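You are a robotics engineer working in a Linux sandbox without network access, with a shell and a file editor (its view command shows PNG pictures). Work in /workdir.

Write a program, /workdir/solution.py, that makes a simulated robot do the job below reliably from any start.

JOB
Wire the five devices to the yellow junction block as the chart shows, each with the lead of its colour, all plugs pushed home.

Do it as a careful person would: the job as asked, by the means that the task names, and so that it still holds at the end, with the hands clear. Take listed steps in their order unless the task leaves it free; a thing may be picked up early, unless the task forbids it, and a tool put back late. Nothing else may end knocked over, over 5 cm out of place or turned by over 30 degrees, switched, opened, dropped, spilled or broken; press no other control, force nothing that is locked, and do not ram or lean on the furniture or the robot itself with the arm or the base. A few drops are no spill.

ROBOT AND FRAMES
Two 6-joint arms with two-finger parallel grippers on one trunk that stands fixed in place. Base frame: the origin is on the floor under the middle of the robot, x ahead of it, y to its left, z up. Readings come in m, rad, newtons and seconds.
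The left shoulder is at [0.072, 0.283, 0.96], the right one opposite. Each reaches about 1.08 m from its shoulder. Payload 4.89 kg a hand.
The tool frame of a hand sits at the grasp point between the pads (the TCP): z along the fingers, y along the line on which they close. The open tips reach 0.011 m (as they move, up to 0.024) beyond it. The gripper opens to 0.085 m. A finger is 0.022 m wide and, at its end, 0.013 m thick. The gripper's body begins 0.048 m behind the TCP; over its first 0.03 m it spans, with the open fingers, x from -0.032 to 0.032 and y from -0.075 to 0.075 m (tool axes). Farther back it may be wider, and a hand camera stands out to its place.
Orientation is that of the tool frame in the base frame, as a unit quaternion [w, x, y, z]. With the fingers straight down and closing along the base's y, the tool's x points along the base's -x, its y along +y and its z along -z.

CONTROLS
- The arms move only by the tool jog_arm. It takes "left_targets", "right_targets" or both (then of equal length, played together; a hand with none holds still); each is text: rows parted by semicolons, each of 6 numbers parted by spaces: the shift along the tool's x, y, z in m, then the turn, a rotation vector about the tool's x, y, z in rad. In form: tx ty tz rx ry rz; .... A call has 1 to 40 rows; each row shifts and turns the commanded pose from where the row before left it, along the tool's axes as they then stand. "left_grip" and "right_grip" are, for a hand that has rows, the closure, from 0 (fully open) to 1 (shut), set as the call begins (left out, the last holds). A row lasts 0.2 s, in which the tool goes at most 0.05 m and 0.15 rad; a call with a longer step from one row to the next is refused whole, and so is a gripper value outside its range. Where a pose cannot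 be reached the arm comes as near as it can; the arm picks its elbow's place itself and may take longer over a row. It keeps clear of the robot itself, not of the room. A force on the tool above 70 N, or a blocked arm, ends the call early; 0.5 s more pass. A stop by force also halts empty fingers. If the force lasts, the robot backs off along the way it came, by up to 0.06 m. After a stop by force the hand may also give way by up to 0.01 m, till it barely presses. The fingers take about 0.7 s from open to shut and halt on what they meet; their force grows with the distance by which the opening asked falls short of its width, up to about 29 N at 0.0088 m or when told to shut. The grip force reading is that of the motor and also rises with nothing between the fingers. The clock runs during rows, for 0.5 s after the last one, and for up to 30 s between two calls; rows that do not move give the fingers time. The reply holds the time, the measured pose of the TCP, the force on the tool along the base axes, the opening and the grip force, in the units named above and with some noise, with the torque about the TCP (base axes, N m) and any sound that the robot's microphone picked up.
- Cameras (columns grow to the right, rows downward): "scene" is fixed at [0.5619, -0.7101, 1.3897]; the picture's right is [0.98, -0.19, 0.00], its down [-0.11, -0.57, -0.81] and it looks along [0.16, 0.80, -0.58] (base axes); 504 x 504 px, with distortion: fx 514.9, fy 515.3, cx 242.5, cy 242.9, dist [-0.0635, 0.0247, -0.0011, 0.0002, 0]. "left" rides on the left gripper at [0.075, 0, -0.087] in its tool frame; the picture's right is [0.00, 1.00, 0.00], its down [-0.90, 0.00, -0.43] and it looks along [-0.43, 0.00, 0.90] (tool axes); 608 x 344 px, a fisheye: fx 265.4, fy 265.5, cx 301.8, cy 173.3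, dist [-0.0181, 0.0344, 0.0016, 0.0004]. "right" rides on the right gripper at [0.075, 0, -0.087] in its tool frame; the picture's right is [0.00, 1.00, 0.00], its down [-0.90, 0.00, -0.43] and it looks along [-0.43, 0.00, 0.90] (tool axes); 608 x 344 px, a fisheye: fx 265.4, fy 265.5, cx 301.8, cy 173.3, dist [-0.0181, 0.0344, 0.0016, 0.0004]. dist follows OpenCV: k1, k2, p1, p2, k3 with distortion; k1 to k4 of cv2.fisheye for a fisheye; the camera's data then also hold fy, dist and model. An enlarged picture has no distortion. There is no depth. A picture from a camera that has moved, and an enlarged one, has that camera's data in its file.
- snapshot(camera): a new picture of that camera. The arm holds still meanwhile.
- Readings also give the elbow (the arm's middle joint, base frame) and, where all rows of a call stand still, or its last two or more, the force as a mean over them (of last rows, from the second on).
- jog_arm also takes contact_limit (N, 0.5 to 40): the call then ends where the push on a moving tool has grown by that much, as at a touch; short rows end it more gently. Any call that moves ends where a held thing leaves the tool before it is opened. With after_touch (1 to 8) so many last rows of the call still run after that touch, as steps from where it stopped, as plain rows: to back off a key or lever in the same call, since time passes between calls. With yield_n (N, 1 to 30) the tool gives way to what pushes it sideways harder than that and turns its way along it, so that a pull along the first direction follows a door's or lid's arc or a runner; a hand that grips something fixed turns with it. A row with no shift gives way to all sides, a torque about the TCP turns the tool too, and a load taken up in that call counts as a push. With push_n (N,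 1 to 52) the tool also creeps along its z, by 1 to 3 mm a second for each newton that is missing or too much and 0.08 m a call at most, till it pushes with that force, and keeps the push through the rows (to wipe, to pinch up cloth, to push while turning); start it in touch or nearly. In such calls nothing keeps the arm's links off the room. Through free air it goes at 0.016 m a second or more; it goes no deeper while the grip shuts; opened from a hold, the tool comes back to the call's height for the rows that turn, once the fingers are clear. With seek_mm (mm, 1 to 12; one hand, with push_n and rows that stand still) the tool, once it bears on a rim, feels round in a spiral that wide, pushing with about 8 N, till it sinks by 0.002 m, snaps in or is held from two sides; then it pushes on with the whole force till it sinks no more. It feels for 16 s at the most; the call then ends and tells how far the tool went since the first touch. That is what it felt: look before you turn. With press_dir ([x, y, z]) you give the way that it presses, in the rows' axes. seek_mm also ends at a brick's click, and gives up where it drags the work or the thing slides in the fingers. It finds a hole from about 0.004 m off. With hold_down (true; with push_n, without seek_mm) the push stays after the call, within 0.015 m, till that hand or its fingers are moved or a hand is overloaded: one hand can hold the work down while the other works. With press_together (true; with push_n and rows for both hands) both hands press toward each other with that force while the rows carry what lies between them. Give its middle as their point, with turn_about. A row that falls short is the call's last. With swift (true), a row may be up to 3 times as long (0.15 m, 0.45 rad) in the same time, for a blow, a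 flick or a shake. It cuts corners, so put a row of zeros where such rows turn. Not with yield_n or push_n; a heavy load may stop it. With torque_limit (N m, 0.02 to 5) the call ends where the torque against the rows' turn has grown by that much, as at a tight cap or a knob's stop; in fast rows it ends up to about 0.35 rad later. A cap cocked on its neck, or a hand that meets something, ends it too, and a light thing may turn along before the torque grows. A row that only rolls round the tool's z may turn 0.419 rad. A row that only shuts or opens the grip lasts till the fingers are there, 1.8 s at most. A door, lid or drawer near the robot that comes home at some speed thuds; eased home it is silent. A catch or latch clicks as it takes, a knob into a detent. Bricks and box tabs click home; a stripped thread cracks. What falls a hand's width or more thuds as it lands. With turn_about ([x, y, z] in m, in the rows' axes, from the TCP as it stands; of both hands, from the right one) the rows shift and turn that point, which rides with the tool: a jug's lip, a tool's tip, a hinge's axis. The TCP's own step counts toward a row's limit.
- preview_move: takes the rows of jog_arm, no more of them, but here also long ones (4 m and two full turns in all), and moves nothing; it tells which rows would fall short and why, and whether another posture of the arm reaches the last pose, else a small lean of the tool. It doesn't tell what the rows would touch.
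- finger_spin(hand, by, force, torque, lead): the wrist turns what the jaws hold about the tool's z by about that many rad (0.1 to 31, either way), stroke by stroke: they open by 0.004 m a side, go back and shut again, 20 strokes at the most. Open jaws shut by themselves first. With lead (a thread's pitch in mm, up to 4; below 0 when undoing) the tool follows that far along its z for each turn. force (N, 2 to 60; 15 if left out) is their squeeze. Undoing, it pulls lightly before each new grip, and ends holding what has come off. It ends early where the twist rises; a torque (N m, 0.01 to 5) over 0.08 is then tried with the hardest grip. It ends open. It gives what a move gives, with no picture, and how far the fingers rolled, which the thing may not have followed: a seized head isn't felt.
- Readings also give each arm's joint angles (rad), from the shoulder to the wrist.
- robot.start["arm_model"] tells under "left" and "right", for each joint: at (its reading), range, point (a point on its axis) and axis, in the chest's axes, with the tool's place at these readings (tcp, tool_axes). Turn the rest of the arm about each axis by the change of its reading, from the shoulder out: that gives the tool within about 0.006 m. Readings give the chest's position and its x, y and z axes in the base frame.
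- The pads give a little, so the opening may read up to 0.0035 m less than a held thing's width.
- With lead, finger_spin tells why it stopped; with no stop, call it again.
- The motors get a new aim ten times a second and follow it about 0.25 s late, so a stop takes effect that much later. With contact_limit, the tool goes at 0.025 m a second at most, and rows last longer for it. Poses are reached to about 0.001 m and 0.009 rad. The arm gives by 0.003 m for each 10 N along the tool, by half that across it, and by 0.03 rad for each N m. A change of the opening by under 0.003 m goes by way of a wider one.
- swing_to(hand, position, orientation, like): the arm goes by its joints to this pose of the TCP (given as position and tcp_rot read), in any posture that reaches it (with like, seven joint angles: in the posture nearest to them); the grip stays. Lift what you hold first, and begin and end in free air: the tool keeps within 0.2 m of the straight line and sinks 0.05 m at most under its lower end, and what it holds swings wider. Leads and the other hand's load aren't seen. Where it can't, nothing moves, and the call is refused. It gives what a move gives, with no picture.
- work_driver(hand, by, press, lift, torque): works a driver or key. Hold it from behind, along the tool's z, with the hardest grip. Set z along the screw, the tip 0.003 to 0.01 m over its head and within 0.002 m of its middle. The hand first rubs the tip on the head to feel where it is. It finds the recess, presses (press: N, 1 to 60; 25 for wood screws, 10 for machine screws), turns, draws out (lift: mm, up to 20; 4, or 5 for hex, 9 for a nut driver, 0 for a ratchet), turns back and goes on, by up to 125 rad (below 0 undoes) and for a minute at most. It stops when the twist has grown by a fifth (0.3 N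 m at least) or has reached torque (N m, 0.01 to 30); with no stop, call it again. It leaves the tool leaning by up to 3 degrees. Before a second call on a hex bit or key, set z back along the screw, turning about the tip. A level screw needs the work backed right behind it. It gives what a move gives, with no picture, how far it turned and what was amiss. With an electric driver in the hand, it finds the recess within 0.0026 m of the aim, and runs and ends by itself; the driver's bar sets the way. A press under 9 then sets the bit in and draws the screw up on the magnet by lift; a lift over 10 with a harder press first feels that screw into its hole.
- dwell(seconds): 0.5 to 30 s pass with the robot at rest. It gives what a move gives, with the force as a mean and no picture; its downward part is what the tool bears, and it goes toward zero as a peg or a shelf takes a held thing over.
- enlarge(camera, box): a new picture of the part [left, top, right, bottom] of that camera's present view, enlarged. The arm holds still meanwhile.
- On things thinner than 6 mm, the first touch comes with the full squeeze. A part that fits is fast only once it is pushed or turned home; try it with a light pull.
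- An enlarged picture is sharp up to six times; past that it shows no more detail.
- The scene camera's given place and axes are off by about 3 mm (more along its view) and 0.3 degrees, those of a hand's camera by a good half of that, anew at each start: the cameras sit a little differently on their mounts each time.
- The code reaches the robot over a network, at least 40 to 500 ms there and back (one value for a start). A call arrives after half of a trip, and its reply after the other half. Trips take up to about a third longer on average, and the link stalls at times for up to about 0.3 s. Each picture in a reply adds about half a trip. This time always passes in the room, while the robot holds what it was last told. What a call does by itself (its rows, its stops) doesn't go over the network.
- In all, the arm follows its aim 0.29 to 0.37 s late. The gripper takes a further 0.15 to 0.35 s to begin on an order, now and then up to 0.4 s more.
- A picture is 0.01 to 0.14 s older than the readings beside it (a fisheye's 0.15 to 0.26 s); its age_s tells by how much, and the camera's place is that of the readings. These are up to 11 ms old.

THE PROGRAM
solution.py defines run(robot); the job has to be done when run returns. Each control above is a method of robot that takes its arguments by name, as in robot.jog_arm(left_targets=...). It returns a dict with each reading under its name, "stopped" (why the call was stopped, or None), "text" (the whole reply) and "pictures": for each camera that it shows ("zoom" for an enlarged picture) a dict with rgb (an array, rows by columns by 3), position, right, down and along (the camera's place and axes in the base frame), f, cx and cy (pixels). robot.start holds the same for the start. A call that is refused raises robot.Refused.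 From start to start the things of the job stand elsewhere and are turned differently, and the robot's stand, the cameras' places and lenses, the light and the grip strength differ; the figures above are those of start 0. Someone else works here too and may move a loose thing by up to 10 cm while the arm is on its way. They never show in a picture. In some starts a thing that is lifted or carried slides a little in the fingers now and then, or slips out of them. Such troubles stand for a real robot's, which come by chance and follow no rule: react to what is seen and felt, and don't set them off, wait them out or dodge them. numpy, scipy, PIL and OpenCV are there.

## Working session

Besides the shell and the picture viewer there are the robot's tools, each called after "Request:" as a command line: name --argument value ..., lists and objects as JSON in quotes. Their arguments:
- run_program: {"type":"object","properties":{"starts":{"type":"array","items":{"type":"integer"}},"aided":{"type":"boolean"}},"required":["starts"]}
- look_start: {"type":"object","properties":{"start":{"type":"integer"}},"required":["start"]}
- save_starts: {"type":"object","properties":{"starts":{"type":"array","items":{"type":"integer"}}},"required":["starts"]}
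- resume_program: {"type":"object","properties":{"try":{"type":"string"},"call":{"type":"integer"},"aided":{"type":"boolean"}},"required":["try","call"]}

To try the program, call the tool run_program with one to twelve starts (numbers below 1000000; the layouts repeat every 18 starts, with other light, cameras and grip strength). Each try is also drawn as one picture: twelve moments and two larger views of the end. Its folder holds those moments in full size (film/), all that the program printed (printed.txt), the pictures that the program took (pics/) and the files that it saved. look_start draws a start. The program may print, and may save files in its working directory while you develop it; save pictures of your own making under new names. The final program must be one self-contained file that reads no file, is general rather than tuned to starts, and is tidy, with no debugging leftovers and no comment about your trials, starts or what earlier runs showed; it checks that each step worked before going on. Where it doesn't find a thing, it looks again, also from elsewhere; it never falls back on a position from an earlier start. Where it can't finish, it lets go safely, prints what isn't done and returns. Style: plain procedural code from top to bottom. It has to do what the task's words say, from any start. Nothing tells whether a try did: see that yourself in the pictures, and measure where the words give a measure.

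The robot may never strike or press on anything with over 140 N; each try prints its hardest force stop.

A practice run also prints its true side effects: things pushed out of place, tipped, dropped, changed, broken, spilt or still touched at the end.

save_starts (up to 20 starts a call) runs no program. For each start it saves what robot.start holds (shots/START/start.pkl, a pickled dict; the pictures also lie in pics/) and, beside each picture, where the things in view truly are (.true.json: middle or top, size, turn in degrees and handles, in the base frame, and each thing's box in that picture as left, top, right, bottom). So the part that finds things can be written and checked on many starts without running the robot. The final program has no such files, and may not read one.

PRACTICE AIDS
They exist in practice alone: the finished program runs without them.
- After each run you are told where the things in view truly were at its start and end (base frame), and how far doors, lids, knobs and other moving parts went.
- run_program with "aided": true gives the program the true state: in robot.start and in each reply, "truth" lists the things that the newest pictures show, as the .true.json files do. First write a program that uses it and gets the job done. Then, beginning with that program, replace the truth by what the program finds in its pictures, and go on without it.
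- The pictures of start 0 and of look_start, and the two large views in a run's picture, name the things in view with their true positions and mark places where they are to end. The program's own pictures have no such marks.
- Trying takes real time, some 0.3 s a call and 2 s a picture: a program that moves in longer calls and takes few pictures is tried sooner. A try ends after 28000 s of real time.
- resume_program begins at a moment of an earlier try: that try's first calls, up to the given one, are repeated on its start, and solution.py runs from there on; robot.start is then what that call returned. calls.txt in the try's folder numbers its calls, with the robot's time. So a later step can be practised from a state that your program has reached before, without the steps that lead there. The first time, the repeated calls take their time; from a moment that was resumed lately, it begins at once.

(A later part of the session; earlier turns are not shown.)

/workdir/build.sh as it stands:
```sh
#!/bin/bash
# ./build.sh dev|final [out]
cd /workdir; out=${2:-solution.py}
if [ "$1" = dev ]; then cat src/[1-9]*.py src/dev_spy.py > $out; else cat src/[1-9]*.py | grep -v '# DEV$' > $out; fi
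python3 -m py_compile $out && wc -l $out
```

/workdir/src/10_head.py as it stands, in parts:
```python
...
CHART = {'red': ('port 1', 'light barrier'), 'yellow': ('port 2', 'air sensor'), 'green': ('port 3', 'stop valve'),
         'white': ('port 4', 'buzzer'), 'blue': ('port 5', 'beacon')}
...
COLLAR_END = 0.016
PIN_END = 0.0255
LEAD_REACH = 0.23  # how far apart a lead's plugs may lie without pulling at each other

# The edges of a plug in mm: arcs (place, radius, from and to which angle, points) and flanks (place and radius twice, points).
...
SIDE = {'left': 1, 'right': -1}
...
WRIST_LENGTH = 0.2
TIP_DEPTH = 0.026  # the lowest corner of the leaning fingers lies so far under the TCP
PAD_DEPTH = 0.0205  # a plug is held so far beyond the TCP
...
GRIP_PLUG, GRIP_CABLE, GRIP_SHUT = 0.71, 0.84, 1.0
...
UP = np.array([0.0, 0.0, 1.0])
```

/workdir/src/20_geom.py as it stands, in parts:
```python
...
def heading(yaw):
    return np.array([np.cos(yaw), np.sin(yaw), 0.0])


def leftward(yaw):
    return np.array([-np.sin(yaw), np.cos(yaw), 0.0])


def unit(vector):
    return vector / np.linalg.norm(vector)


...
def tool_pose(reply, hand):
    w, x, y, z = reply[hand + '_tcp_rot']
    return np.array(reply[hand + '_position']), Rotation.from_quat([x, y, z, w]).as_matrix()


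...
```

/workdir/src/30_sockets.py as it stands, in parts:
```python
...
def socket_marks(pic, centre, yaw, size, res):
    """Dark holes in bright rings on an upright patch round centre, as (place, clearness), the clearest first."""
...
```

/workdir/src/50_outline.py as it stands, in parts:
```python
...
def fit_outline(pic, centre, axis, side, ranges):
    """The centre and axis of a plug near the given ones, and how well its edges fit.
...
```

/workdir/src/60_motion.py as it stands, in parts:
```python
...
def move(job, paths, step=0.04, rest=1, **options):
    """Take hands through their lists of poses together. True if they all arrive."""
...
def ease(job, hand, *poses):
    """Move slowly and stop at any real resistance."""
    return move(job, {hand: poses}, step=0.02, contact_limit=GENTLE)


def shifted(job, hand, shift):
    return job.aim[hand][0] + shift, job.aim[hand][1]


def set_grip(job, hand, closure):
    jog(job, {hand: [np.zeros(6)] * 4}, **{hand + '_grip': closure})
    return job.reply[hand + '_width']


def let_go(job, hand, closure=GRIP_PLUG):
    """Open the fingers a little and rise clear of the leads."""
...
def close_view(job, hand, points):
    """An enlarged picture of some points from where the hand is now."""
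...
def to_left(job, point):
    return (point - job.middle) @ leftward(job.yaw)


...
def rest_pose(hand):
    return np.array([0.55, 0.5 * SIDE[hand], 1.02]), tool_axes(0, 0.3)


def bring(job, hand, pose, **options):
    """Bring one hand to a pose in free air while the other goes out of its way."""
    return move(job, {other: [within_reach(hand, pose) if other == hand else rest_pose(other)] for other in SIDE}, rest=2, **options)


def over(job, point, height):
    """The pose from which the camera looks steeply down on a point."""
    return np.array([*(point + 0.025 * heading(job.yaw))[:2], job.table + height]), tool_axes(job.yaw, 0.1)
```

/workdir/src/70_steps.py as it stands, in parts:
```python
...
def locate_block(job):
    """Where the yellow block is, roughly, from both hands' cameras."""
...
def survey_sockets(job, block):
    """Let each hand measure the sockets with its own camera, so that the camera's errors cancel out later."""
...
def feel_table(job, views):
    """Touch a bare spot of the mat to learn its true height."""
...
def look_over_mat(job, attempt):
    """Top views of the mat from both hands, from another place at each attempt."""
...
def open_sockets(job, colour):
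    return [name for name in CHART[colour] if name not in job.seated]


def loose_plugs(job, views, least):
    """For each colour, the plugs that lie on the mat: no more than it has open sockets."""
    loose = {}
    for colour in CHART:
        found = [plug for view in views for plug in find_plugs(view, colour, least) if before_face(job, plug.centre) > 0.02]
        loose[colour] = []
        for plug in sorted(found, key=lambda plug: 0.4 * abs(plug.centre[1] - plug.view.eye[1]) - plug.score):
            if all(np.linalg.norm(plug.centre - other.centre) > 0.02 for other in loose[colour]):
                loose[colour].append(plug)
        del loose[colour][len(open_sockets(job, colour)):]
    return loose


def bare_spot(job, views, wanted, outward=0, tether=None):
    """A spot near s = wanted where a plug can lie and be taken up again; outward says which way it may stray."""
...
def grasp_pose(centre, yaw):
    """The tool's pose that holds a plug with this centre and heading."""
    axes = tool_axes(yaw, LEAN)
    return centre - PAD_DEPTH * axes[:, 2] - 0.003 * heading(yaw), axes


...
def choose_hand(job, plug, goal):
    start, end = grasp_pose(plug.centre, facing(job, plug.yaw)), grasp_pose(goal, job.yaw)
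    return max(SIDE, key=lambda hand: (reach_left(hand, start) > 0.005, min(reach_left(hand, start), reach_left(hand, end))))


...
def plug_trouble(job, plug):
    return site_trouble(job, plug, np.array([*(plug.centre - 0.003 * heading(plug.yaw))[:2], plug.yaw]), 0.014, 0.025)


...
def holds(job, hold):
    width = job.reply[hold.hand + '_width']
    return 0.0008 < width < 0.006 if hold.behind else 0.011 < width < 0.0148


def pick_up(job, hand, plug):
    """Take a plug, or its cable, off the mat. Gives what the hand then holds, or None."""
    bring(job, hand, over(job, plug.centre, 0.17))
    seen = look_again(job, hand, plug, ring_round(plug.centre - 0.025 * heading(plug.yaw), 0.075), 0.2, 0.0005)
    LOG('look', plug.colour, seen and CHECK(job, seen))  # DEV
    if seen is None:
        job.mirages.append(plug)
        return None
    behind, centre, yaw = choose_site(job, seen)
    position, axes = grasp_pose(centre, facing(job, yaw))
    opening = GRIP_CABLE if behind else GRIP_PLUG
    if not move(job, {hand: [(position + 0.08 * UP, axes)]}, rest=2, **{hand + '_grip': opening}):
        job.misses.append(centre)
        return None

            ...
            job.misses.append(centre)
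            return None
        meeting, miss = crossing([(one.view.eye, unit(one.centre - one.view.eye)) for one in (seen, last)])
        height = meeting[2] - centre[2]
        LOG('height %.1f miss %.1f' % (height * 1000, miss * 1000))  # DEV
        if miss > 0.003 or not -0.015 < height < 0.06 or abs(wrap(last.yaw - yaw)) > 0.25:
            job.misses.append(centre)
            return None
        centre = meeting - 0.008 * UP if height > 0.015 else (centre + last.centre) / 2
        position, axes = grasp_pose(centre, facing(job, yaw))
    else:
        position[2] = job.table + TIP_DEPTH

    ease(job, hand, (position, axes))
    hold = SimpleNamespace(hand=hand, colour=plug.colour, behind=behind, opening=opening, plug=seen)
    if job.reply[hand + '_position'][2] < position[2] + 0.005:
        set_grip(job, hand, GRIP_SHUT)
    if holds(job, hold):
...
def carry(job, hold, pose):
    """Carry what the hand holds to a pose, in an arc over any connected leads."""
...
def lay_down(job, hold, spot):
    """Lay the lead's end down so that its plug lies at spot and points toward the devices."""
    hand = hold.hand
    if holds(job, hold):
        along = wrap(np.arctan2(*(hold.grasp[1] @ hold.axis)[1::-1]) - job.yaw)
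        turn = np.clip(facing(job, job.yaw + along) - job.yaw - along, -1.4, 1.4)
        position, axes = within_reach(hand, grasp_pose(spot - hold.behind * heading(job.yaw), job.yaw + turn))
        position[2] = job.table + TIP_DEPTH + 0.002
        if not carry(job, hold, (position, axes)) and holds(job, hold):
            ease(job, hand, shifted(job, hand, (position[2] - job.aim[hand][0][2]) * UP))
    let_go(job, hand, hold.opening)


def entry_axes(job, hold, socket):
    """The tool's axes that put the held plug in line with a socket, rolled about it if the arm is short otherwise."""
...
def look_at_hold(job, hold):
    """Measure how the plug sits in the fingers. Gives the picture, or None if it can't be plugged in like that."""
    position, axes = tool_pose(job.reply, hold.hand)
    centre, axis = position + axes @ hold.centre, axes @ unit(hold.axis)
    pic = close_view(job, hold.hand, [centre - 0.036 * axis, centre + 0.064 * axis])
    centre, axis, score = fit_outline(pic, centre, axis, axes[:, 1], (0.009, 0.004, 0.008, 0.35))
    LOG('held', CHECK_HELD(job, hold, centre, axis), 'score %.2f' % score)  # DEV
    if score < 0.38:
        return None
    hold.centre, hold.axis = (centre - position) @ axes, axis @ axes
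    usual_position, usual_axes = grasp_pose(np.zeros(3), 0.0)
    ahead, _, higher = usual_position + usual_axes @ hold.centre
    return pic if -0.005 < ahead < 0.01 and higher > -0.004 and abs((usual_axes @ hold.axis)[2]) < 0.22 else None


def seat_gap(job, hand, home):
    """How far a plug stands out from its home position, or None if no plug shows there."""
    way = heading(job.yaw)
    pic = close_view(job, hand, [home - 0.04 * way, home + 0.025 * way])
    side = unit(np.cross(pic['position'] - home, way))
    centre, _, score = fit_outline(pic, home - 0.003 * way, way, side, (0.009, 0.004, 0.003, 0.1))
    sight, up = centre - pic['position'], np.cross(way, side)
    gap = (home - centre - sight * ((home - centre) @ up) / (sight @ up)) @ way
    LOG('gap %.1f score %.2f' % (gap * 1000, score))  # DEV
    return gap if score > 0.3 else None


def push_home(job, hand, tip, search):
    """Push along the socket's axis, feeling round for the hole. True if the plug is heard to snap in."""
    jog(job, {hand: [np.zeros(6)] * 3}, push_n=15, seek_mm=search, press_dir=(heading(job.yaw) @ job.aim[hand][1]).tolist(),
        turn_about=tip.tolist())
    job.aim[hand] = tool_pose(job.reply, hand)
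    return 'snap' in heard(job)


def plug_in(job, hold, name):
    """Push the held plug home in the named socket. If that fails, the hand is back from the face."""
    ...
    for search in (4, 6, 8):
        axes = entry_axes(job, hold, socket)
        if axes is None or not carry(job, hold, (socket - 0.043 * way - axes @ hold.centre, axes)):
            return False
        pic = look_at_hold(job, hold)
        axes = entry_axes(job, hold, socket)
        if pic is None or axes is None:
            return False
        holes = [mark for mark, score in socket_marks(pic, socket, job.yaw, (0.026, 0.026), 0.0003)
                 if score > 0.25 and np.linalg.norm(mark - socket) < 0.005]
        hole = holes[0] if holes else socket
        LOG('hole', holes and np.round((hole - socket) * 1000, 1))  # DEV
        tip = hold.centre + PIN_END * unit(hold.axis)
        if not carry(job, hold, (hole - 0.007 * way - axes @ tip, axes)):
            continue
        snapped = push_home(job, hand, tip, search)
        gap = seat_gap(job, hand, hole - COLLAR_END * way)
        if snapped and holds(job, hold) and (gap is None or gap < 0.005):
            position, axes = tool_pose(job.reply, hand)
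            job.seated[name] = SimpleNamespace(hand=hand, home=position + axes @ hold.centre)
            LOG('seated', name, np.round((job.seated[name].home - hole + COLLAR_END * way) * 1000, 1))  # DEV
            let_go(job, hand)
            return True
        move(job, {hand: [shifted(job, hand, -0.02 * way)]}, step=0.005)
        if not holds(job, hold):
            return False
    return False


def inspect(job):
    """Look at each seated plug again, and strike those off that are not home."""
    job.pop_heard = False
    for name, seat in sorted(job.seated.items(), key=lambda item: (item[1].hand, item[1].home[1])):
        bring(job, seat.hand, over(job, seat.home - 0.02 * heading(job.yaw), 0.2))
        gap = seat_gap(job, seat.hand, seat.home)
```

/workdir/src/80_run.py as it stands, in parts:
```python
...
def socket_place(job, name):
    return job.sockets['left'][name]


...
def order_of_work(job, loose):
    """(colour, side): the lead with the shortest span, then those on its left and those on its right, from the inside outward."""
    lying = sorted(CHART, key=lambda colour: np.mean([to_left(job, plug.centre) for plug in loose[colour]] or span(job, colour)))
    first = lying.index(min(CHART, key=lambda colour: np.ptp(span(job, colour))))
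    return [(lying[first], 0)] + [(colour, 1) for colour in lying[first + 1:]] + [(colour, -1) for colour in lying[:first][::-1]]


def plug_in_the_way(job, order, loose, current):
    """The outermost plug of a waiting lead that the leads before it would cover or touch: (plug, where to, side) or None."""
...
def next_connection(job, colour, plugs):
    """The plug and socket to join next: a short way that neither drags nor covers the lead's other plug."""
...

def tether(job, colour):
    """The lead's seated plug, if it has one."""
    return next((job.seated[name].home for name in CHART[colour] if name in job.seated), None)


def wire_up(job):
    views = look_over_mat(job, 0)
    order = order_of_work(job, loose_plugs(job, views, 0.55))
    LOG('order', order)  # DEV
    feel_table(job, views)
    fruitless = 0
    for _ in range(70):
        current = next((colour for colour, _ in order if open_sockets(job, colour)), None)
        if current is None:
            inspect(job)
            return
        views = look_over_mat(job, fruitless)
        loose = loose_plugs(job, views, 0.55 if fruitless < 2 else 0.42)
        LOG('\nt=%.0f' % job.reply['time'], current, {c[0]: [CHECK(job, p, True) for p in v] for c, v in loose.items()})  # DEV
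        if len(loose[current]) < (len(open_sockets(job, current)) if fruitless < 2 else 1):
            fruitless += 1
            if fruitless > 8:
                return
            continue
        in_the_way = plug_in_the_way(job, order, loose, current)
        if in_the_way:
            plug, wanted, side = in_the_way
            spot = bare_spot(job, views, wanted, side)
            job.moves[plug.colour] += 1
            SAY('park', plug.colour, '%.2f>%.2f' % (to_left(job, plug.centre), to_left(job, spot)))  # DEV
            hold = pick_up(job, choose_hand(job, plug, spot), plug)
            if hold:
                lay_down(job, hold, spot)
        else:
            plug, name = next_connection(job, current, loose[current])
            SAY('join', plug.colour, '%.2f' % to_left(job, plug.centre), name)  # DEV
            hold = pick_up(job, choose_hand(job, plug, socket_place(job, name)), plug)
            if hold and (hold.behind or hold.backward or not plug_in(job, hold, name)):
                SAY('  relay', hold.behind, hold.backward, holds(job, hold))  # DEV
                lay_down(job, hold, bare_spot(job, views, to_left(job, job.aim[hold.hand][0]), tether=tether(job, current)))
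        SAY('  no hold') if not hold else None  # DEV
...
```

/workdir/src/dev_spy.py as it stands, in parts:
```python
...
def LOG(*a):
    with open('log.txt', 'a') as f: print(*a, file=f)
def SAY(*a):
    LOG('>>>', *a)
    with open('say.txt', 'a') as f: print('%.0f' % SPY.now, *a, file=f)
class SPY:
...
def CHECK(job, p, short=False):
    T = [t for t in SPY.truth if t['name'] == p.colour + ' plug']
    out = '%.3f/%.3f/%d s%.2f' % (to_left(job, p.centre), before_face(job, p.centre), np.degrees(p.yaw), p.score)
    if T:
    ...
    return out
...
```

```bash
cd /workdir; for s in 36 44; do tr '\n' ';' < runs/011_start$s/say.txt; echo; done; sed -n 1,75p runs/011_start36/log.txt | cut -c1-260
```

```text
28 park green 0.35>0.42;59 park green 0.26>0.35;93 park red 0.22>0.28;123 park red 0.14>0.21;154 park yellow -0.19>-0.27;185 park yellow -0.10>-0.21;217 join blue -0.14 beacon;249 join blue -0.06 port 5;270   relay 0.0 False True;288 join blue -0.10 port 5;321 join white -0.01 port 4;341   relay 0.0 False True;362 join white -0.05 port 4;400 join white 0.07 buzzer;438 join red 0.27 light barrier;482 join red 0.20 port 1;522 join green 0.35 stop valve;561 join green 0.42 port 3;612 join yellow -0.21 air sensor;646 join yellow -0.28 port 2;
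28 park green 0.38>0.44;61 park green 0.30>0.35;93 park red 0.23>0.28;125 park red 0.14>0.21;156 join blue -0.16 beacon;192 join blue -0.07 port 5;230 join white -0.02 port 4;251   relay 0.0 False True;270 join white 0.08 buzzer;309 join white 0.03 port 4;350 join red 0.28 light barrier;386 join red 0.20 port 1;427 join green 0.35 stop valve;469 join green 0.44 port 3;524 join yellow -0.21 air sensor;558 join yellow -0.31 port 2;
housings [44, 104, 175, 244]
housings [35, 85, 143, 210]
order [('blue', 0), ('white', 1), ('red', 1), ('green', 1), ('yellow', -1)]
  #12 20.6 l [0.76   0.3155 0.7734] F [-0.1, 0.2, -0.2] w 0.0 contact_limit  
  #13 23.1 l [0.7596 0.3156 0.7668] F [-0.6, 0.1, 0.2] w 0.0 contact_limit stopped in row 9 (left hand): the force on the tool changed by as much as was asked; the commanded pose now lies on the row's line, as far along as th stopped in row 9 (left hand): the 
table 0.7396 0.7408 [-0.6, 0.1, 0.2] stopped in row 9 (left hand): the force on the tool changed by as much as was asked; the commanded pose now lies on the row's line, as far along as the tool got
  #14 24.6 l [0.7602 0.3127 0.8585] F [-0.8, -0.4, -1.1] w 0.0248  

t=28 blue {'r': ['0.216/0.118/7 s0.91', '0.136/0.101/6 s0.90'], 'y': ['-0.100/0.070/-12 s0.88', '-0.190/0.111/-10 s0.89'], 'g': ['0.263/0.150/-5 s0.87', '0.352/0.142/-4 s0.90'], 'w': ['-0.008/0.069/-15 s0.84', '0.080/0.044/-18 s0.85'], 'b': ['-0.142/0.069/5 s0
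>>> park green 0.35>0.42
look green 0.353/0.142/-5 s0.92 err 0.9 -0.0 1.6 yaw -1 tilt 90
sites [(-15, 0.0)]
  #20 33.0 l [0.692  0.3187 0.8488] F [0.2, -0.2, 0.1] w 0.0248  
last 0.353/0.138/-5 s0.87 err 4.8 0.2 1.6 yaw -1 tilt 90
height 9.7 miss 0.4
  #22 37.2 l [0.693  0.3205 0.7671] F [0.3, 0.8, 0.7] w 0.0248 contact_limit  
  #23 39.1 l [0.6931 0.3205 0.7671] F [-0.5, -0.4, 1.0] w 0.0131  
  #24 42.3 l [0.6931 0.3165 0.8264] F [0.4, 0.3, -0.2] w 0.0131 contact_limit  
  #25 49.2 l [0.7525 0.3833 0.7691] F [0.6, 0.2, 0.0] w 0.0131 contact_limit  
  #26 51.0 l [0.7525 0.3832 0.7691] F [0.6, -0.4, 0.0] w 0.0243  
  #27 55.6 l [0.7301 0.3815 0.8571] F [0.1, 0.0, -0.5] w 0.0243 contact_limit  

t=59 blue {'r': ['0.217/0.117/7 s0.90', '0.137/0.101/5 s0.90'], 'y': ['-0.190/0.113/-10 s0.90', '-0.100/0.072/-13 s0.89'], 'g': ['0.265/0.147/-34 s0.88', '0.419/0.081/0 s0.89'], 'w': ['-0.007/0.071/-14 s0.82', '0.081/0.043/-18 s0.84'], 'b': ['-0.142/0.071/5 s0
>>> park green 0.26>0.35
look green 0.264/0.146/-34 s0.93 err 2.7 0.5 1.6 yaw -0 tilt 90
sites [(-15, 0.0)]
  #33 64.9 l [0.6879 0.2336 0.8483] F [0.1, 0.7, 0.0] w 0.0243  
last 0.264/0.145/-34 s0.88 err 4.0 -0.3 1.6 yaw -0 tilt 90
height 2.9 miss 0.3
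  #35 69.1 l [0.689  0.2325 0.7691] F [-0.6, 0.4, -0.2] w 0.0243 contact_limit  
  #36 71.0 l [0.6891 0.2325 0.7691] F [-0.5, 1.0, 0.1] w 0.0133  
  #37 74.2 l [0.6892 0.2316 0.8268] F [0.5, -0.1, -0.1] w 0.0133 contact_limit  
  #38 81.8 l [0.7527 0.3154 0.7686] F [-0.3, 0.1, 0.1] w 0.0133 contact_limit stopped in row 11 (left hand): the force on the tool changed by as much as was asked; the commanded pose now lies on the row's line, as far along as t stopped in row 11 (left hand): 
  #39 82.9 l [0.7526 0.3154 0.7686] F [1.3, 0.8, 0.6] w 0.0133 contact_limit  
  #40 85.0 l [0.752  0.3165 0.7668] F [-0.3, -0.4, 0.0] w 0.0245  
  #41 89.5 l [0.7303 0.3163 0.8587] F [-0.1, 0.0, -0.2] w 0.0245 contact_limit  

t=93 blue {'r': ['0.216/0.118/6 s0.90', '0.136/0.102/5 s0.90'], 'y': ['-0.100/0.071/-12 s0.90', '-0.190/0.112/-10 s0.90'], 'g': ['0.351/0.083/1 s0.90', '0.418/0.082/-1 s0.89'], 'w': ['-0.007/0.070/-14 s0.82', '0.080/0.045/-18 s0.83'], 'b': ['-0.142/0.070/5 s0.
>>> park red 0.22>0.28
look red 0.217/0.116/8 s0.93 err 3.4 1.5 1.6 yaw 0 tilt 90
sites [(-15, 0.0)]
  #47 98.2 l [0.7155 0.1822 0.8478] F [0.0, -0.3, 0.2] w 0.0245  
last 0.217/0.116/8 s0.89 err 3.2 0.6 1.6 yaw 0 tilt 90
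height -1.2 miss 0.4
  #49 102.4 l [0.7159 0.1802 0.7681] F [0.4, -0.2, -0.2] w 0.0245 contact_limit  
  #50 104.3 l [0.7158 0.1803 0.768 ] F [0.1, -0.4, -0.5] w 0.0128  
  #51 107.6 l [0.7166 0.1805 0.827 ] F [0.0, 0.8, 0.0] w 0.0128 contact_limit  
  #52 113.8 l [0.7526 0.2397 0.7688] F [0.0, -0.1, 0.0] w 0.0128 contact_limit  
  #53 115.7 l [0.7526 0.2396 0.7689] F [-0.2, -0.1, -1.3] w 0.0246  
  #54 120.3 l [0.7298 0.2375 0.8591] F [-0.1, 0.5, 0.5] w 0.0246 contact_limit  

t=123 blue {'r': ['0.275/0.081/0 s0.91', '0.138/0.098/-20 s0.90'], 'y': ['-0.100/0.072/-13 s0.89', '-0.190/0.113/-10 s0.90'], 'g': ['0.350/0.082/2 s0.89', '0.417/0.082/-2 s0.89'], 'w': ['0.082/0.044/-18 s0.88', '-0.008/0.072/-14 s0.83'], 'b': ['-0.143/0.071/5 
>>> park red 0.14>0.21
look red 0.139/0.098/-18 s0.93 err 2.9 2.0 1.6 yaw 1 tilt 90
sites [(-15, 0.0)]
  #60 129.1 l [0.735  0.1076 0.8469] F [-0.1, -0.1, -0.9] w 0.0246  
last 0.137/0.095/-18 s0.87 err 5.6 -0.1 1.6 yaw 1 tilt 90
height 8.2 miss 0.2
  #62 133.3 l [0.7392 0.1048 0.7675] F [0.3, 0.1, 0.1] w 0.0246 contact_limit  
  #63 135.1 l [0.7395 0.1071 0.766 ] F [-0.1, -0.3, -0.5] w 0.0133  
  #64 138.4 l [0.7367 0.1056 0.8262] F [-0.1, -0.1, -0.3] w 0.0133 contact_limit  
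  #65 144.6 l [0.7524 0.1737 0.7702] F [1.5, 0.2, -0.4] w 0.0127 contact_limit  
  #66 146.5 l [0.7524 0.1737 0.7702] F [-0.6, -0.2, -0.8] w 0.0244  
  #67 151.0 l [0.7294 0.1733 0.8592] F [-0.1, 0.5, -1.0] w 0.0244 contact_limit  

t=154 blue {'r': ['0.274/0.082/-1 s0.90', '0.208/0.086/2 s0.90'], 'y': ['-0.192/0.114/-10 s0.90', '-0.102/0.073/-13 s0.88'], 'g': ['0.350/0.082/3 s0.89', '0.417/0.082/-3 s0.89'], 'w': ['0.080/0.045/-19 s0.85', '-0.009/0.072/-14 s0.83'], 'b': ['-0.144/0.072/5 s
>>> park yellow -0.19>-0.27
look yellow -0.190/0.112/-9 s0.92 err 0.8 -1.6 1.6 yaw 1 tilt 90
sites [(-15, 0.0)]
  #73 159.3 r [ 0.7243 -0.2224  0.8484] F [-0.5, -0.1, 0.2] w 0.0243  
last -0.189/0.109/-9 s0.87 err 4.0 -1.1 1.6 yaw 0 tilt 90
height 7.7 miss 0.7
  #75 163.6 r [ 0.7229 -0.2254  0.7661] F [0.0, 1.1, 0.4] w 0.0243 contact_limit  
  #76 165.6 r [ 0.7229 -0.2253  0.7663] F [-0.4, 0.0, 1.3] w 0.0129  
  #77 168.9 r [ 0.7228 -0.2244  0.8274] F [1.0, 0.0, -0.4] w 0.0129 contact_limit  
```

View /workdir/runs/011_start36/film.png

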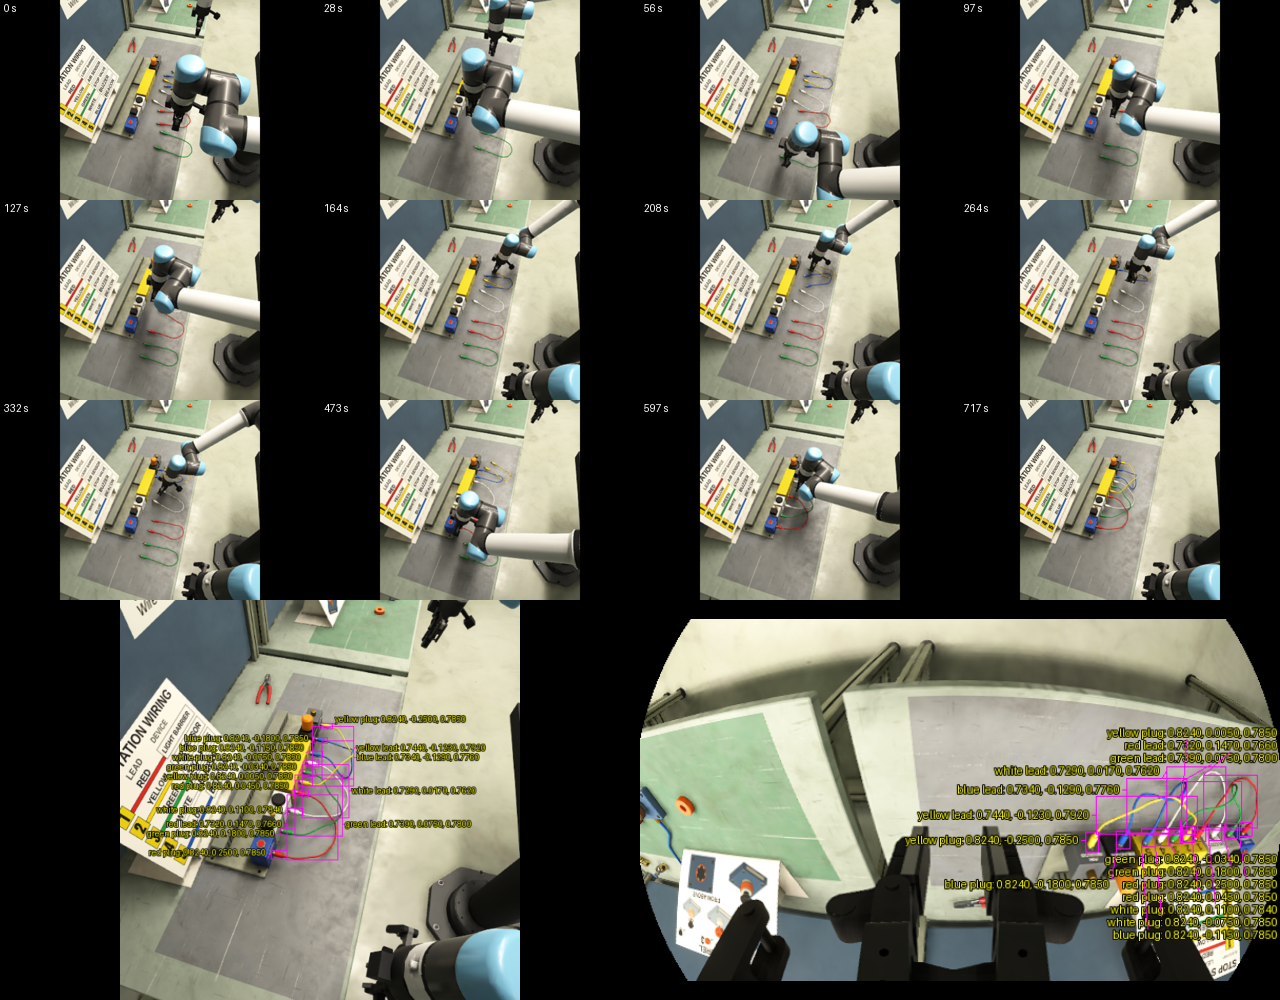

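```bash
cd /workdir; cat > dev/key.sh <<'E'
#!/bin/bash
# key lines of a log, one step a line
grep -v '^t=\|^$' $1/log.txt | sed -E 's/stopped in row [0-9]+ \((left|right) hand\): /STOP:/g; s/the force on the tool changed by as much as was asked.*/touch/; s/it sank and bears again.*(the (left|right) tool went since the first touch: )/went/; s/it sank and bears again[^[]*$/sank/' | grep -v '^  #.*w 0.0[0-9]*  *\(contact_limit\)\? *$' | grep -v '^sites \[(-15, 0.0)\]' | tr '\n' '|' | sed 's/>>>/\n>>>/g; s/  */ /g' | cut -c1-${2:-700}
E
chmod +x dev/key.sh; dev/key.sh runs/011_start36 | tail -n +8; echo; dev/key.sh runs/011_start44 | head -1; grep gap runs/011_start44/log.txt | tr '\n' ' '; grep gap runs/011_start36/log.txt | tail -10| tr '\n' ' '; grep -m2 seek runs/011_start36/log.txt
```

```text
>>> join blue -0.14 beacon|look blue -0.142/0.066/29 s0.94 err 0.9 -1.0 1.6 yaw 0 tilt 90|last -0.141/0.064/29 s0.89 err 2.2 -0.1 1.6 yaw 0 tilt 90|height 3.6 miss 0.1|held slide [-1.5 -0.8 -0.9] pitch 1.3 err [ 0. -0.9 -0.4] tilt 90 score 0.61|hole [ 0. 0.1 -0.3]| #107 240.4 r [ 0.8176 -0.1791 0.8088] F [-0.4, 0.3, -1.1] w 0.0128 seek_mm STOP:went[0.0071, 0.0, 0.0006] heard: snap STOP:sank|gap -1.1 score 0.56|seated beacon [-1.4 1.3 1.7]|
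>>> join blue -0.06 port 5|look blue -0.057/0.096/17 s0.93 err 1.9 -0.7 1.6 yaw 0 tilt 90|last -0.058/0.094/16 s0.89 err 4.0 -1.7 1.6 yaw -0 tilt 90|height 3.0 miss 0.9|held slide [-2. -3.5 -3.9] pitch 2.0 err [ 3. -2.3 -1.9] tilt 90 score 0.52|
>>> relay 0.0 False True|
>>> join blue -0.10 port 5|look blue -0.097/0.075/-2 s0.92 err 1.2 -1.4 1.6 yaw -0 tilt 90|last -0.097/0.073/-2 s0.87 err 3.4 -1.4 1.6 yaw -0 tilt 90|height 5.4 miss 0.2|held slide [-1.8 -0.8 -1.4] pitch 1.3 err [-0.2 -0.3 -0.6] tilt 91 score 0.53|hole [ 0. 0.2 -0.9]| #139 312.7 r [ 0.8181 -0.1157 0.807 ] F [-2.4, -0.9, 1.7] w 0.0132 seek_mm STOP:went[0.0092, -0.0003, 0.0025] heard: snap STOP:sank|gap 0.0 score 0.55|seated port 5 [-1.4 -0.5 1.3]|
>>> join white -0.01 port 4|look white -0.009/0.072/-15 s0.87 err 0.2 -2.6 1.6 yaw -0 tilt 90|last -0.009/0.069/-15 s0.87 err 4.1 -2.9 1.6 yaw -0 tilt 90|height 9.2 miss 0.6|held slide [-5.2 -2.1 0.1] pitch -0.0 err [-2.5 -1. 2.7] tilt 90 score 0.56|
>>> relay 0.0 False True|
>>> join white -0.05 port 4|look white -0.048/0.137/-17 s0.88 err 1.7 -2.6 1.6 yaw -0 tilt 90|last -0.047/0.137/-17 s0.85 err 1.6 -1.9 1.6 yaw -0 tilt 90|height -1.3 miss 0.3|held slide [-3.3 -0.8 0.6] pitch 0.4 err [-0.6 -1.4 0.7] tilt 90 score 0.60|hole [-0. -0. -0.2]| #171 391.2 r [ 0.8177 -0.0752 0.8053] F [-0.5, 1.4, 1.1] w 0.013 seek_mm STOP:went[0.009, 0.0003, 0.0021] heard: snap STOP:sank|gap -0.2 score 0.57|seated port 4 [-2.5 0.3 2. ]|
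>>> join white 0.07 buzzer|look white 0.073/0.067/15 s0.88 err 3.5 2.7 1.6 yaw -1 tilt 90|last 0.072/0.067/15 s0.89 err 3.9 2.2 1.6 yaw -0 tilt 90|height 0.3 miss 0.3|held slide [-6.4 1.1 2.9] pitch -1.1 err [-0.7 1.4 2.7] tilt 90 score 0.52|hole [0. 0.8 0.8]| #188 429.7 l [0.817 0.111 0.8036] F [-1.9, 0.3, 2.0] w 0.0127 seek_mm STOP:went[0.0093, -0.0005, 0.0026] heard: snap STOP:sank|gap 1.9 score 0.58|seated buzzer [-3.9 -0.3 1.9]|
>>> join red 0.27 light barrier|look red 0.275/0.082/0 s0.92 err 1.4 1.0 1.6 yaw 0 tilt 90|last 0.275/0.079/0 s0.87 err 4.3 0.7 1.6 yaw 0 tilt 90|height 7.2 miss 0.1|held slide [-0.4 2.9 -1.2] pitch 0.6 err [2.3 2.6 1.3] tilt 90 score 0.56|hole [0. 0.5 1.6]| #205 473.0 l [0.8191 0.2499 0.8068] F [-1.1, -0.5, -0.5] w 0.0135 seek_mm STOP:went[0.0071, 0.0001, 0.0005] heard: snap STOP:sank|gap 0.6 score 0.53|seated light barrier [1. 0.4 1.1]|
>>> join red 0.20 port 1|look red 0.203/0.078/-13 s0.93 err 2.5 1.7 0.6 yaw -1 tilt 90|last 0.202/0.077/-13 s0.87 err 3.8 1.4 0.6 yaw -1 tilt 90|height 3.0 miss 0.1|held slide [-1. 3.5 0.2] pitch 0.9 err [1.1 2.3 0.4] tilt 90 score 0.54|hole []| #222 512.5 l [0.8198 0.0458 0.8052] F [-0.9, 0.4, -0.2] w 0.0126 seek_mm STOP:went[0.0082, 0.0004, 0.0008] heard: snap STOP:sank|gap 1.5 score 0.54|seated port 1 [-0.5 2.9 0.9]|
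>>> join green 0.35 stop valve|look green 0.352/0.081/1 s0.92 err 2.6 1.0 1.6 yaw -0 tilt 90|last 0.351/0.080/1 s0.88 err 4.2 0.0 1.6 yaw -0 tilt 90|height 4.0 miss 0.5|held slide [-0.7 -0.8 -0.1] pitch 0.6 err [ 1. -0.1 0.3] tilt 90 score 0.51|hole [-0. -1. 0.6]| #239 552.6 l [0.8189 0.1806 0.8071] F [-1.9, -0.3, 0.2] w 0.0127 seek_mm STOP:went[0.0069, -0.0002, 0.0001] heard: snap STOP:sank|gap 0.2 score 0.51|seated stop valve [ 0.6 -1.1 2.3]|
>>> join green 0.42 port 3|look green 0.418/0.078/45 s0.94 err 1.7 2.9 1.6 yaw -0 tilt 90|last 0.420/0.077/45 s0.89 err 2.6 4.5 1.6 yaw -0 tilt 90|height 3.7 miss 0.1|held slide [-0.9 0.8 -1.8] pitch 1.7 err [ 3.1 0.3 -1.5] tilt 90 score 0.52|hole [0. 0.3 0.2]| #256 604.1 l [ 0.819 -0.0346 0.8073] F [-0.6, 1.1, -0.2] w 0.0128 seek_mm STOP:went[0.0068, -0.0002, 0.0001] heard: snap STOP:sank|gap -0.1 score 0.49|seated port 3 [ 1.8 -0.3 -0.2]|
>>> join yellow -0.21 air sensor|look yellow -0.206/0.050/-23 s0.93 err 2.2 -1.5 -0.4 yaw -3 tilt 85|last -0.206/0.049/-23 s0.88 err 3.3 -2.0 -0.4 yaw -3 tilt 85|height 2.5 miss 0.1|held slide [-4.5 -0.8 -1.1] pitch -4.6 err [-0.1 -0.8 -0.3] tilt 84 score 0.55|hole [ 0. 0.1 -0.3]| #273 637.4 r [ 0.818 -0.2502 0.8029] F [-0.6, -0.2, 0.4] w 0.0126 seek_mm STOP:went[0.0084, -0.0005, 0.0011] heard: snap STOP:sank|gap 1.7 score 0.56|seated air sensor [-1.9 0.2 0.2]|
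>>> join yellow -0.28 port 2|look yellow -0.276/0.082/-13 s0.93 err 0.8 -0.4 0.6 yaw -1 tilt 90|last -0.277/0.081/-13 s0.89 err 1.2 -0.9 0.6 yaw -0 tilt 90|height 1.3 miss 0.1|held slide [-1.5 -1.1 -0.9] pitch 0.6 err [ 0.6 -1.3 -0.5] tilt 90 score 0.51|hole [-0. -1.3 -0.1]| #290 683.6 r [0.817 0.0042 0.8077] F [0.3, 1.3, 0.5] w 0.013 seek_mm STOP:went[0.0072, 0.0001, 0.0003] heard: snap STOP:sank|gap -1.5 score 0.51|seated port 2 [-1. 0.8 0.6]|gap 0.6 score 0.38|gap 0.9 score 0.47|gap -3.1 score 0.46|gap 1.0 score 0.40|gap 2.4 score 0.46|gap -0.5 score 0.47|gap -0.3 score 0.46|gap 0.3 score 0.43|gap -1.8 score 0.49|gap 0.5 score 0.44|

housings [29, 70, 141, 206]|housings [31, 75, 137, 200]|order [('blue', 0), ('white', 1), ('red', 1), ('green', 1), ('yellow', -1)]| #13 23.5 l [0.7576 0.3629 0.7656] F [0.3, 0.3, -0.3] w 0.0 contact_limit STOP:touch|table 0.7368 0.7396 [0.3, 0.3, -0.3] STOP:touch|
gap 0.5 score 0.55 gap 1.9 score 0.54 gap -0.6 score 0.60 gap -1.7 score 0.58 gap 0.9 score 0.54 gap -1.0 score 0.55 gap -1.4 score 0.57 gap -0.8 score 0.49 gap -0.4 score 0.58 gap -1.7 score 0.56 gap 0.5 score 0.40 gap -0.5 score 0.45 gap 1.7 score 0.52 gap 0.7 score 0.44 gap 1.4 score 0.48 gap 4.8 score 0.47 gap -0.6 score 0.46 gap 2.0 score 0.44 gap -2.7 score 0.53 gap 1.4 score 0.46 gap 0.6 score 0.38 gap 0.9 score 0.47 gap -3.1 score 0.46 gap 1.0 score 0.40 gap 2.4 score 0.46 gap -0.5 score 0.47 gap -0.3 score 0.46 gap 0.3 score 0.43 gap -1.8 score 0.49 gap 0.5 score 0.44   #107 240.4 r [ 0.8176 -0.1791  0.8088] F [-0.4, 0.3, -1.1] w 0.0128 seek_mm stopped in row 3 (right hand): it sank and bears again, or is held from two sides; the commanded pose is now the measured one the right tool went since the first touch: [0.0071, 0.0, 0.0006] heard: snap stopped in row 3 (right hand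): it sank and bears again, or is held from two sides; the commanded pose is now the measured o
  #139 312.7 r [ 0.8181 -0.1157  0.807 ] F [-2.4, -0.9, 1.7] w 0.0132 seek_mm stopped in row 3 (right hand): it sank and bears again, or is held from two sides; the commanded pose is now the measured one the right tool went since the first touch: [0.0092, -0.0003, 0.0025] heard: snap stopped in row 3 (right hand): it sank and bears again, or is held from two sides; the commanded pose is now the measur
```

```bash
cd /workdir; python3 - <<'E'
def sub(f, *pairs):
    s=open(f).read()
    for a,b in pairs:
        assert s.count(a)==1,(f,a,s.count(a))
        s=s.replace(a,b)
    open(f,'w').write(s)
sub('src/10_head.py',("PIN_END = 0.0255\n","PIN_END = 0.0255\nBODY_MIDDLE = -0.005\n"),
 ("TIP_DEPTH = 0.026 ","TIP_DEPTH = 0.0263 "))
sub('src/70_steps.py',
 ("return centre - PAD_DEPTH * axes[:, 2] - 0.003 * heading(yaw), axes","return centre + BODY_MIDDLE * heading(yaw) - PAD_DEPTH * axes[:, 2], axes"),
 ("(plug.centre - 0.003 * heading(plug.yaw))","(plug.centre + BODY_MIDDLE * heading(plug.yaw))"),
 ("        centre = meeting - 0.008 * UP if height > 0.015 else (centre + last.centre) / 2\n",
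  "        centre = meeting - 0.01 * UP if height > 0.02 else centre + (last.centre - centre) @ leftward(yaw) * leftward(yaw)\n"),
 ("return pic if -0.005 < ahead < 0.01 and higher > -0.004 and","return pic if -0.007 < ahead < 0.009 and higher > -0.006 and"),
 ("    bring(job, hand, over(job, plug.centre, 0.17))\n","    bring(job, hand, over(job, plug.centre + 0.03 * (job.misses_in_row % 3) * SIDE[hand] * leftward(job.yaw), 0.17))\n"),
 ("        for plug in sorted(found, key=lambda plug: 0.4 * abs(plug.centre[1] - plug.view.eye[1]) - plug.score):\n",
  "        for plug in sorted(found, key=lambda plug: doubt(job, plug)):\n"),
 ("def loose_plugs(job, views, least):",'''def doubt(job, plug):
    """Grows with a poor fit, a slanting view and each close look that has found no plug there."""
    in_vain = sum(other.colour == plug.colour and np.linalg.norm(other.centre - plug.centre) < 0.015 for other in job.not_there)
    return 0.4 * abs(plug.centre[1] - plug.view.eye[1]) + 0.2 * in_vain - plug.score


def loose_plugs(job, views, least):'''),
 ("job.mirages.append(plug)","job.not_there.append(plug)"),
 ("    hand = hold.hand\n    if holds(job, hold):\n","    hand = hold.hand\n    if job.reply[hand + '_width'] > 0.0008:\n"),
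 ("        if not carry(job, hold, (position, axes)) and holds(job, hold):\n","        if not carry(job, hold, (position, axes)) and job.aim[hand][0][2] > position[2] + 0.005 and job.reply[hand + '_width'] > 0.0008:\n"),
)
s=open('src/70_steps.py').read()
a=s.index("def seat_gap("); b=s.index("def push_home(")
s=s[:a]+'''def find_hole(job, pic, socket, within):
    """The open hole of a socket in a picture, or None."""
    marks = socket_marks(pic, socket, job.yaw, (0.03, 0.03), 0.0003)
    LOG('marks', [(np.round((m - socket) * 1000, 1)[1:].tolist(), round(float(s), 2)) for m, s in marks[:2]])  # DEV
    return next((mark for mark, score in marks if score > 0.25 and np.linalg.norm(mark - socket) < within), None)


def view_socket(job, hand, socket):
    return close_view(job, hand, [socket - 0.055 * heading(job.yaw), socket + 0.016 * UP])


def seat_gap(job, pic, socket):
    """How far a plug stands out from its home in a socket, or None if no plug shows there."""
    way = heading(job.yaw)
    home = socket - COLLAR_END * way
    side = unit(np.cross(pic['position'] - home, way))
    centre, _, score = fit_outline(pic, home - 0.003 * way, way, side, (0.009, 0.004, 0.003, 0.1))
    sight, up = centre - pic['position'], np.cross(way, side)
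    gap = (home - centre - sight * ((home - centre) @ up) / (sight @ up)) @ way
    LOG('gap %.1f score %.2f' % (gap * 1000, score))  # DEV
    return gap if score > 0.33 else None


'''+s[b:]
a=s.index("        holes = [mark for"); b=s.index("        tip = hold.centre")
s=s[:a]+'''        hole = find_hole(job, pic, socket, 0.005)
        hole = socket if hole is None else hole
'''+s[b:]
a=s.index("        gap = seat_gap(job, hand, hole"); b=s.index("            let_go(job, hand)\n            return True")
s=s[:a]+'''        gap = seat_gap(job, view_socket(job, hand, hole), hole)
        if snapped and holds(job, hold) and (gap is None or gap < 0.005):
            job.seated[name] = SimpleNamespace(hand=hand, socket=hole, colour=hold.colour)
'''+s[b:]
a=s.index("def inspect(")
s=s[:a]+'''def press_again(job, seat, gap):
    """Take hold of a plug that stands out of its socket and push it in."""
    hand, centre = seat.hand, seat.socket - (COLLAR_END + gap) * heading(job.yaw)
    position, axes = grasp_pose(np.zeros(3), job.yaw)
    hold = SimpleNamespace(hand=hand, behind=0.0, centre=-position @ axes, axis=heading(job.yaw) @ axes)
    axes = entry_axes(job, hold, seat.socket)
    if axes is not None:
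        position = centre - axes @ hold.centre
        bring(job, hand, (position - 0.07 * axes[:, 2], axes))
        if ease(job, hand, (position, axes)) and set_grip(job, hand, GRIP_SHUT) and holds(job, hold):
            push_home(job, hand, hold.centre + PIN_END * hold.axis, 1)
        let_go(job, hand)


def inspect(job):
    """Look at each seated plug again; push it in if it stands out, and strike it off if its socket is empty."""
    job.pop_heard = False
    for name, seat in sorted(job.seated.items(), key=lambda item: (item[1].hand, item[1].socket[1])):
        for attempt, back in enumerate((0.05, 0.09, 0.03, 0.07)):
            bring(job, seat.hand, over(job, seat.socket - back * heading(job.yaw), 0.19))
            pic = view_socket(job, seat.hand, seat.socket)
            gap = seat_gap(job, pic, seat.socket)
            seat.stands_out = gap is not None and gap > 0.004
            if gap is not None and not seat.stands_out:
                break
            if gap is None and find_hole(job, pic, seat.socket, 0.007) is not None:
                SAY('  empty', name)  # DEV
                del job.seated[name]
                break
            if seat.stands_out and attempt in (1, 2):
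                SAY('  press again', name)  # DEV
                press_again(job, seat, gap)


'''
s=s.replace("job.seated[name] = SimpleNamespace(hand=hand, socket=hole, colour=hold.colour)","job.seated[name] = SimpleNamespace(hand=hand, socket=hole, stands_out=False)")
open('src/70_steps.py','w').write(s)

s=open('src/80_run.py').read()
a=s.index("def tether(")
s=s[:a]+'''def tether(job, colour):
    """The socket that holds the lead's other end, if one does."""
    return next((job.seated[name].socket for name in CHART[colour] if name in job.seated), None)


def make_room(job, views, plug, wanted, side):
    """Move a waiting plug outward. True if the hand got hold of it."""
    spot = bare_spot(job, views, wanted, side)
    SAY('park', plug.colour, '%.2f>%.2f' % (to_left(job, plug.centre), to_left(job, spot)))  # DEV
    job.moves[plug.colour] += 1
    hold = pick_up(job, choose_hand(job, plug, spot), plug)
    if hold:
        lay_down(job, hold, spot)
    return hold is not None


def connect(job, views, plug, name):
    """Put a plug in its socket, or else lay it where it is easier to take. True if the hand got hold of it."""
    SAY('join', plug.colour, '%.2f' % to_left(job, plug.centre), name)  # DEV
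    job.tries[plug.colour] += 1
    hold = pick_up(job, choose_hand(job, plug, socket_place(job, name)), plug)
    if hold and (hold.behind or hold.backward or not plug_in(job, hold, name)):
        SAY('  relay', hold.behind, hold.backward, holds(job, hold))  # DEV
        lay_down(job, hold, bare_spot(job, views, to_left(job, job.aim[hold.hand][0]), tether=tether(job, plug.colour)))
    return hold is not None


def lead_in_turn(job, order):
    return next((colour for colour, _ in order if open_sockets(job, colour) and job.tries[colour] < 16), None)


def wire_up(job):
    views = look_over_mat(job, 0)
    order = order_of_work(job, loose_plugs(job, views, 0.55))
    LOG('order', order)  # DEV
    feel_table(job, views)
    while colour := lead_in_turn(job, order):
        views = look_over_mat(job, job.misses_in_row)
        patient = job.misses_in_row < 2
        loose = loose_plugs(job, views, 0.55 if patient else 0.42)
        LOG('\\nt=%.0f' % job.reply['time'], colour, {c[0]: [CHECK(job, p, True) for p in v] for c, v in loose.items()})  # DEV
        if len(loose[colour]) < (len(open_sockets(job, colour)) if patient else 1):
            SAY('  not seen', colour)  # DEV
            job.tries[colour] += 1
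            got_hold = False
        elif in_the_way := plug_in_the_way(job, order, loose, colour):
            got_hold = make_room(job, views, *in_the_way)
        else:
            got_hold = connect(job, views, *next_connection(job, colour, loose[colour]))
        SAY('  no hold') if not got_hold else None  # DEV
        job.misses_in_row = 0 if got_hold else job.misses_in_row + 1
        if job.pop_heard or not lead_in_turn(job, order):
            inspect(job)


def run(robot):
    robot = SPY(robot)  # DEV
    job = SimpleNamespace(robot=robot, reply=robot.start, aim={hand: tool_pose(robot.start, hand) for hand in SIDE}, last_picture={},
                          sockets={}, seated={}, pop_heard=False, not_there=[], misses=[], misses_in_row=0,
                          moves=dict.fromkeys(CHART, 0), tries=dict.fromkeys(CHART, 0))
    try:
        block = locate_block(job)
        if block is not None and survey_sockets(job, block):
            wire_up(job)
        else:
            print('The block and its sockets were not found.')
    except robot.Refused as refusal:
        print('The robot refused a call:', refusal)
        for hand in SIDE:
            set_grip(job, hand, GRIP_PLUG)
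            ease(job, hand, shifted(job, hand, 0.1 * UP))
    move(job, {hand: [rest_pose(hand)] for hand in SIDE})
    undone = ['%s lead to %s' % (colour, name) for colour, names in CHART.items() for name in names
              if name not in job.seated or job.seated[name].stands_out]
    print('Not done: ' + ', '.join(undone) + '.' if undone else 'All five devices are wired.')
'''
open('src/80_run.py','w').write(s)
E
./build.sh dev; cat > dev/res.py <<'E'
import sys,glob,re
for d in sorted(glob.glob('/workdir/runs/%s_*'%sys.argv[1]),key=lambda d:int(d.split('start')[1])):
    try: t=open(d+'/say.txt').read().strip().split('\n')
    except: continue
    t=[re.sub(r'\s+',' ',x).replace('join ','J').replace('park ','P').replace('light barrier','LB').replace('stop valve','SV').replace('air sensor','AS').replace('port ','p') for x in t]
    if len(sys.argv)>2: print(d.split('/')[-1],'; '.join(t))
    else:
        odd=[(t[i-1] if not ' ' in x[:0] and t[i-1].split()[1][0] in 'JP' else '')+' => '+x for i,x in enumerate(t) if x.split()[1][0] not in 'JP']
        print(d.split('/')[-1],'L%d'%(int(d.split('start')[1])%18),'parks',sum(' P' in x for x in t),'joins',sum(' J' in x for x in t),'|','; '.join(odd))
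E
```

```text
1033 solution.py
```

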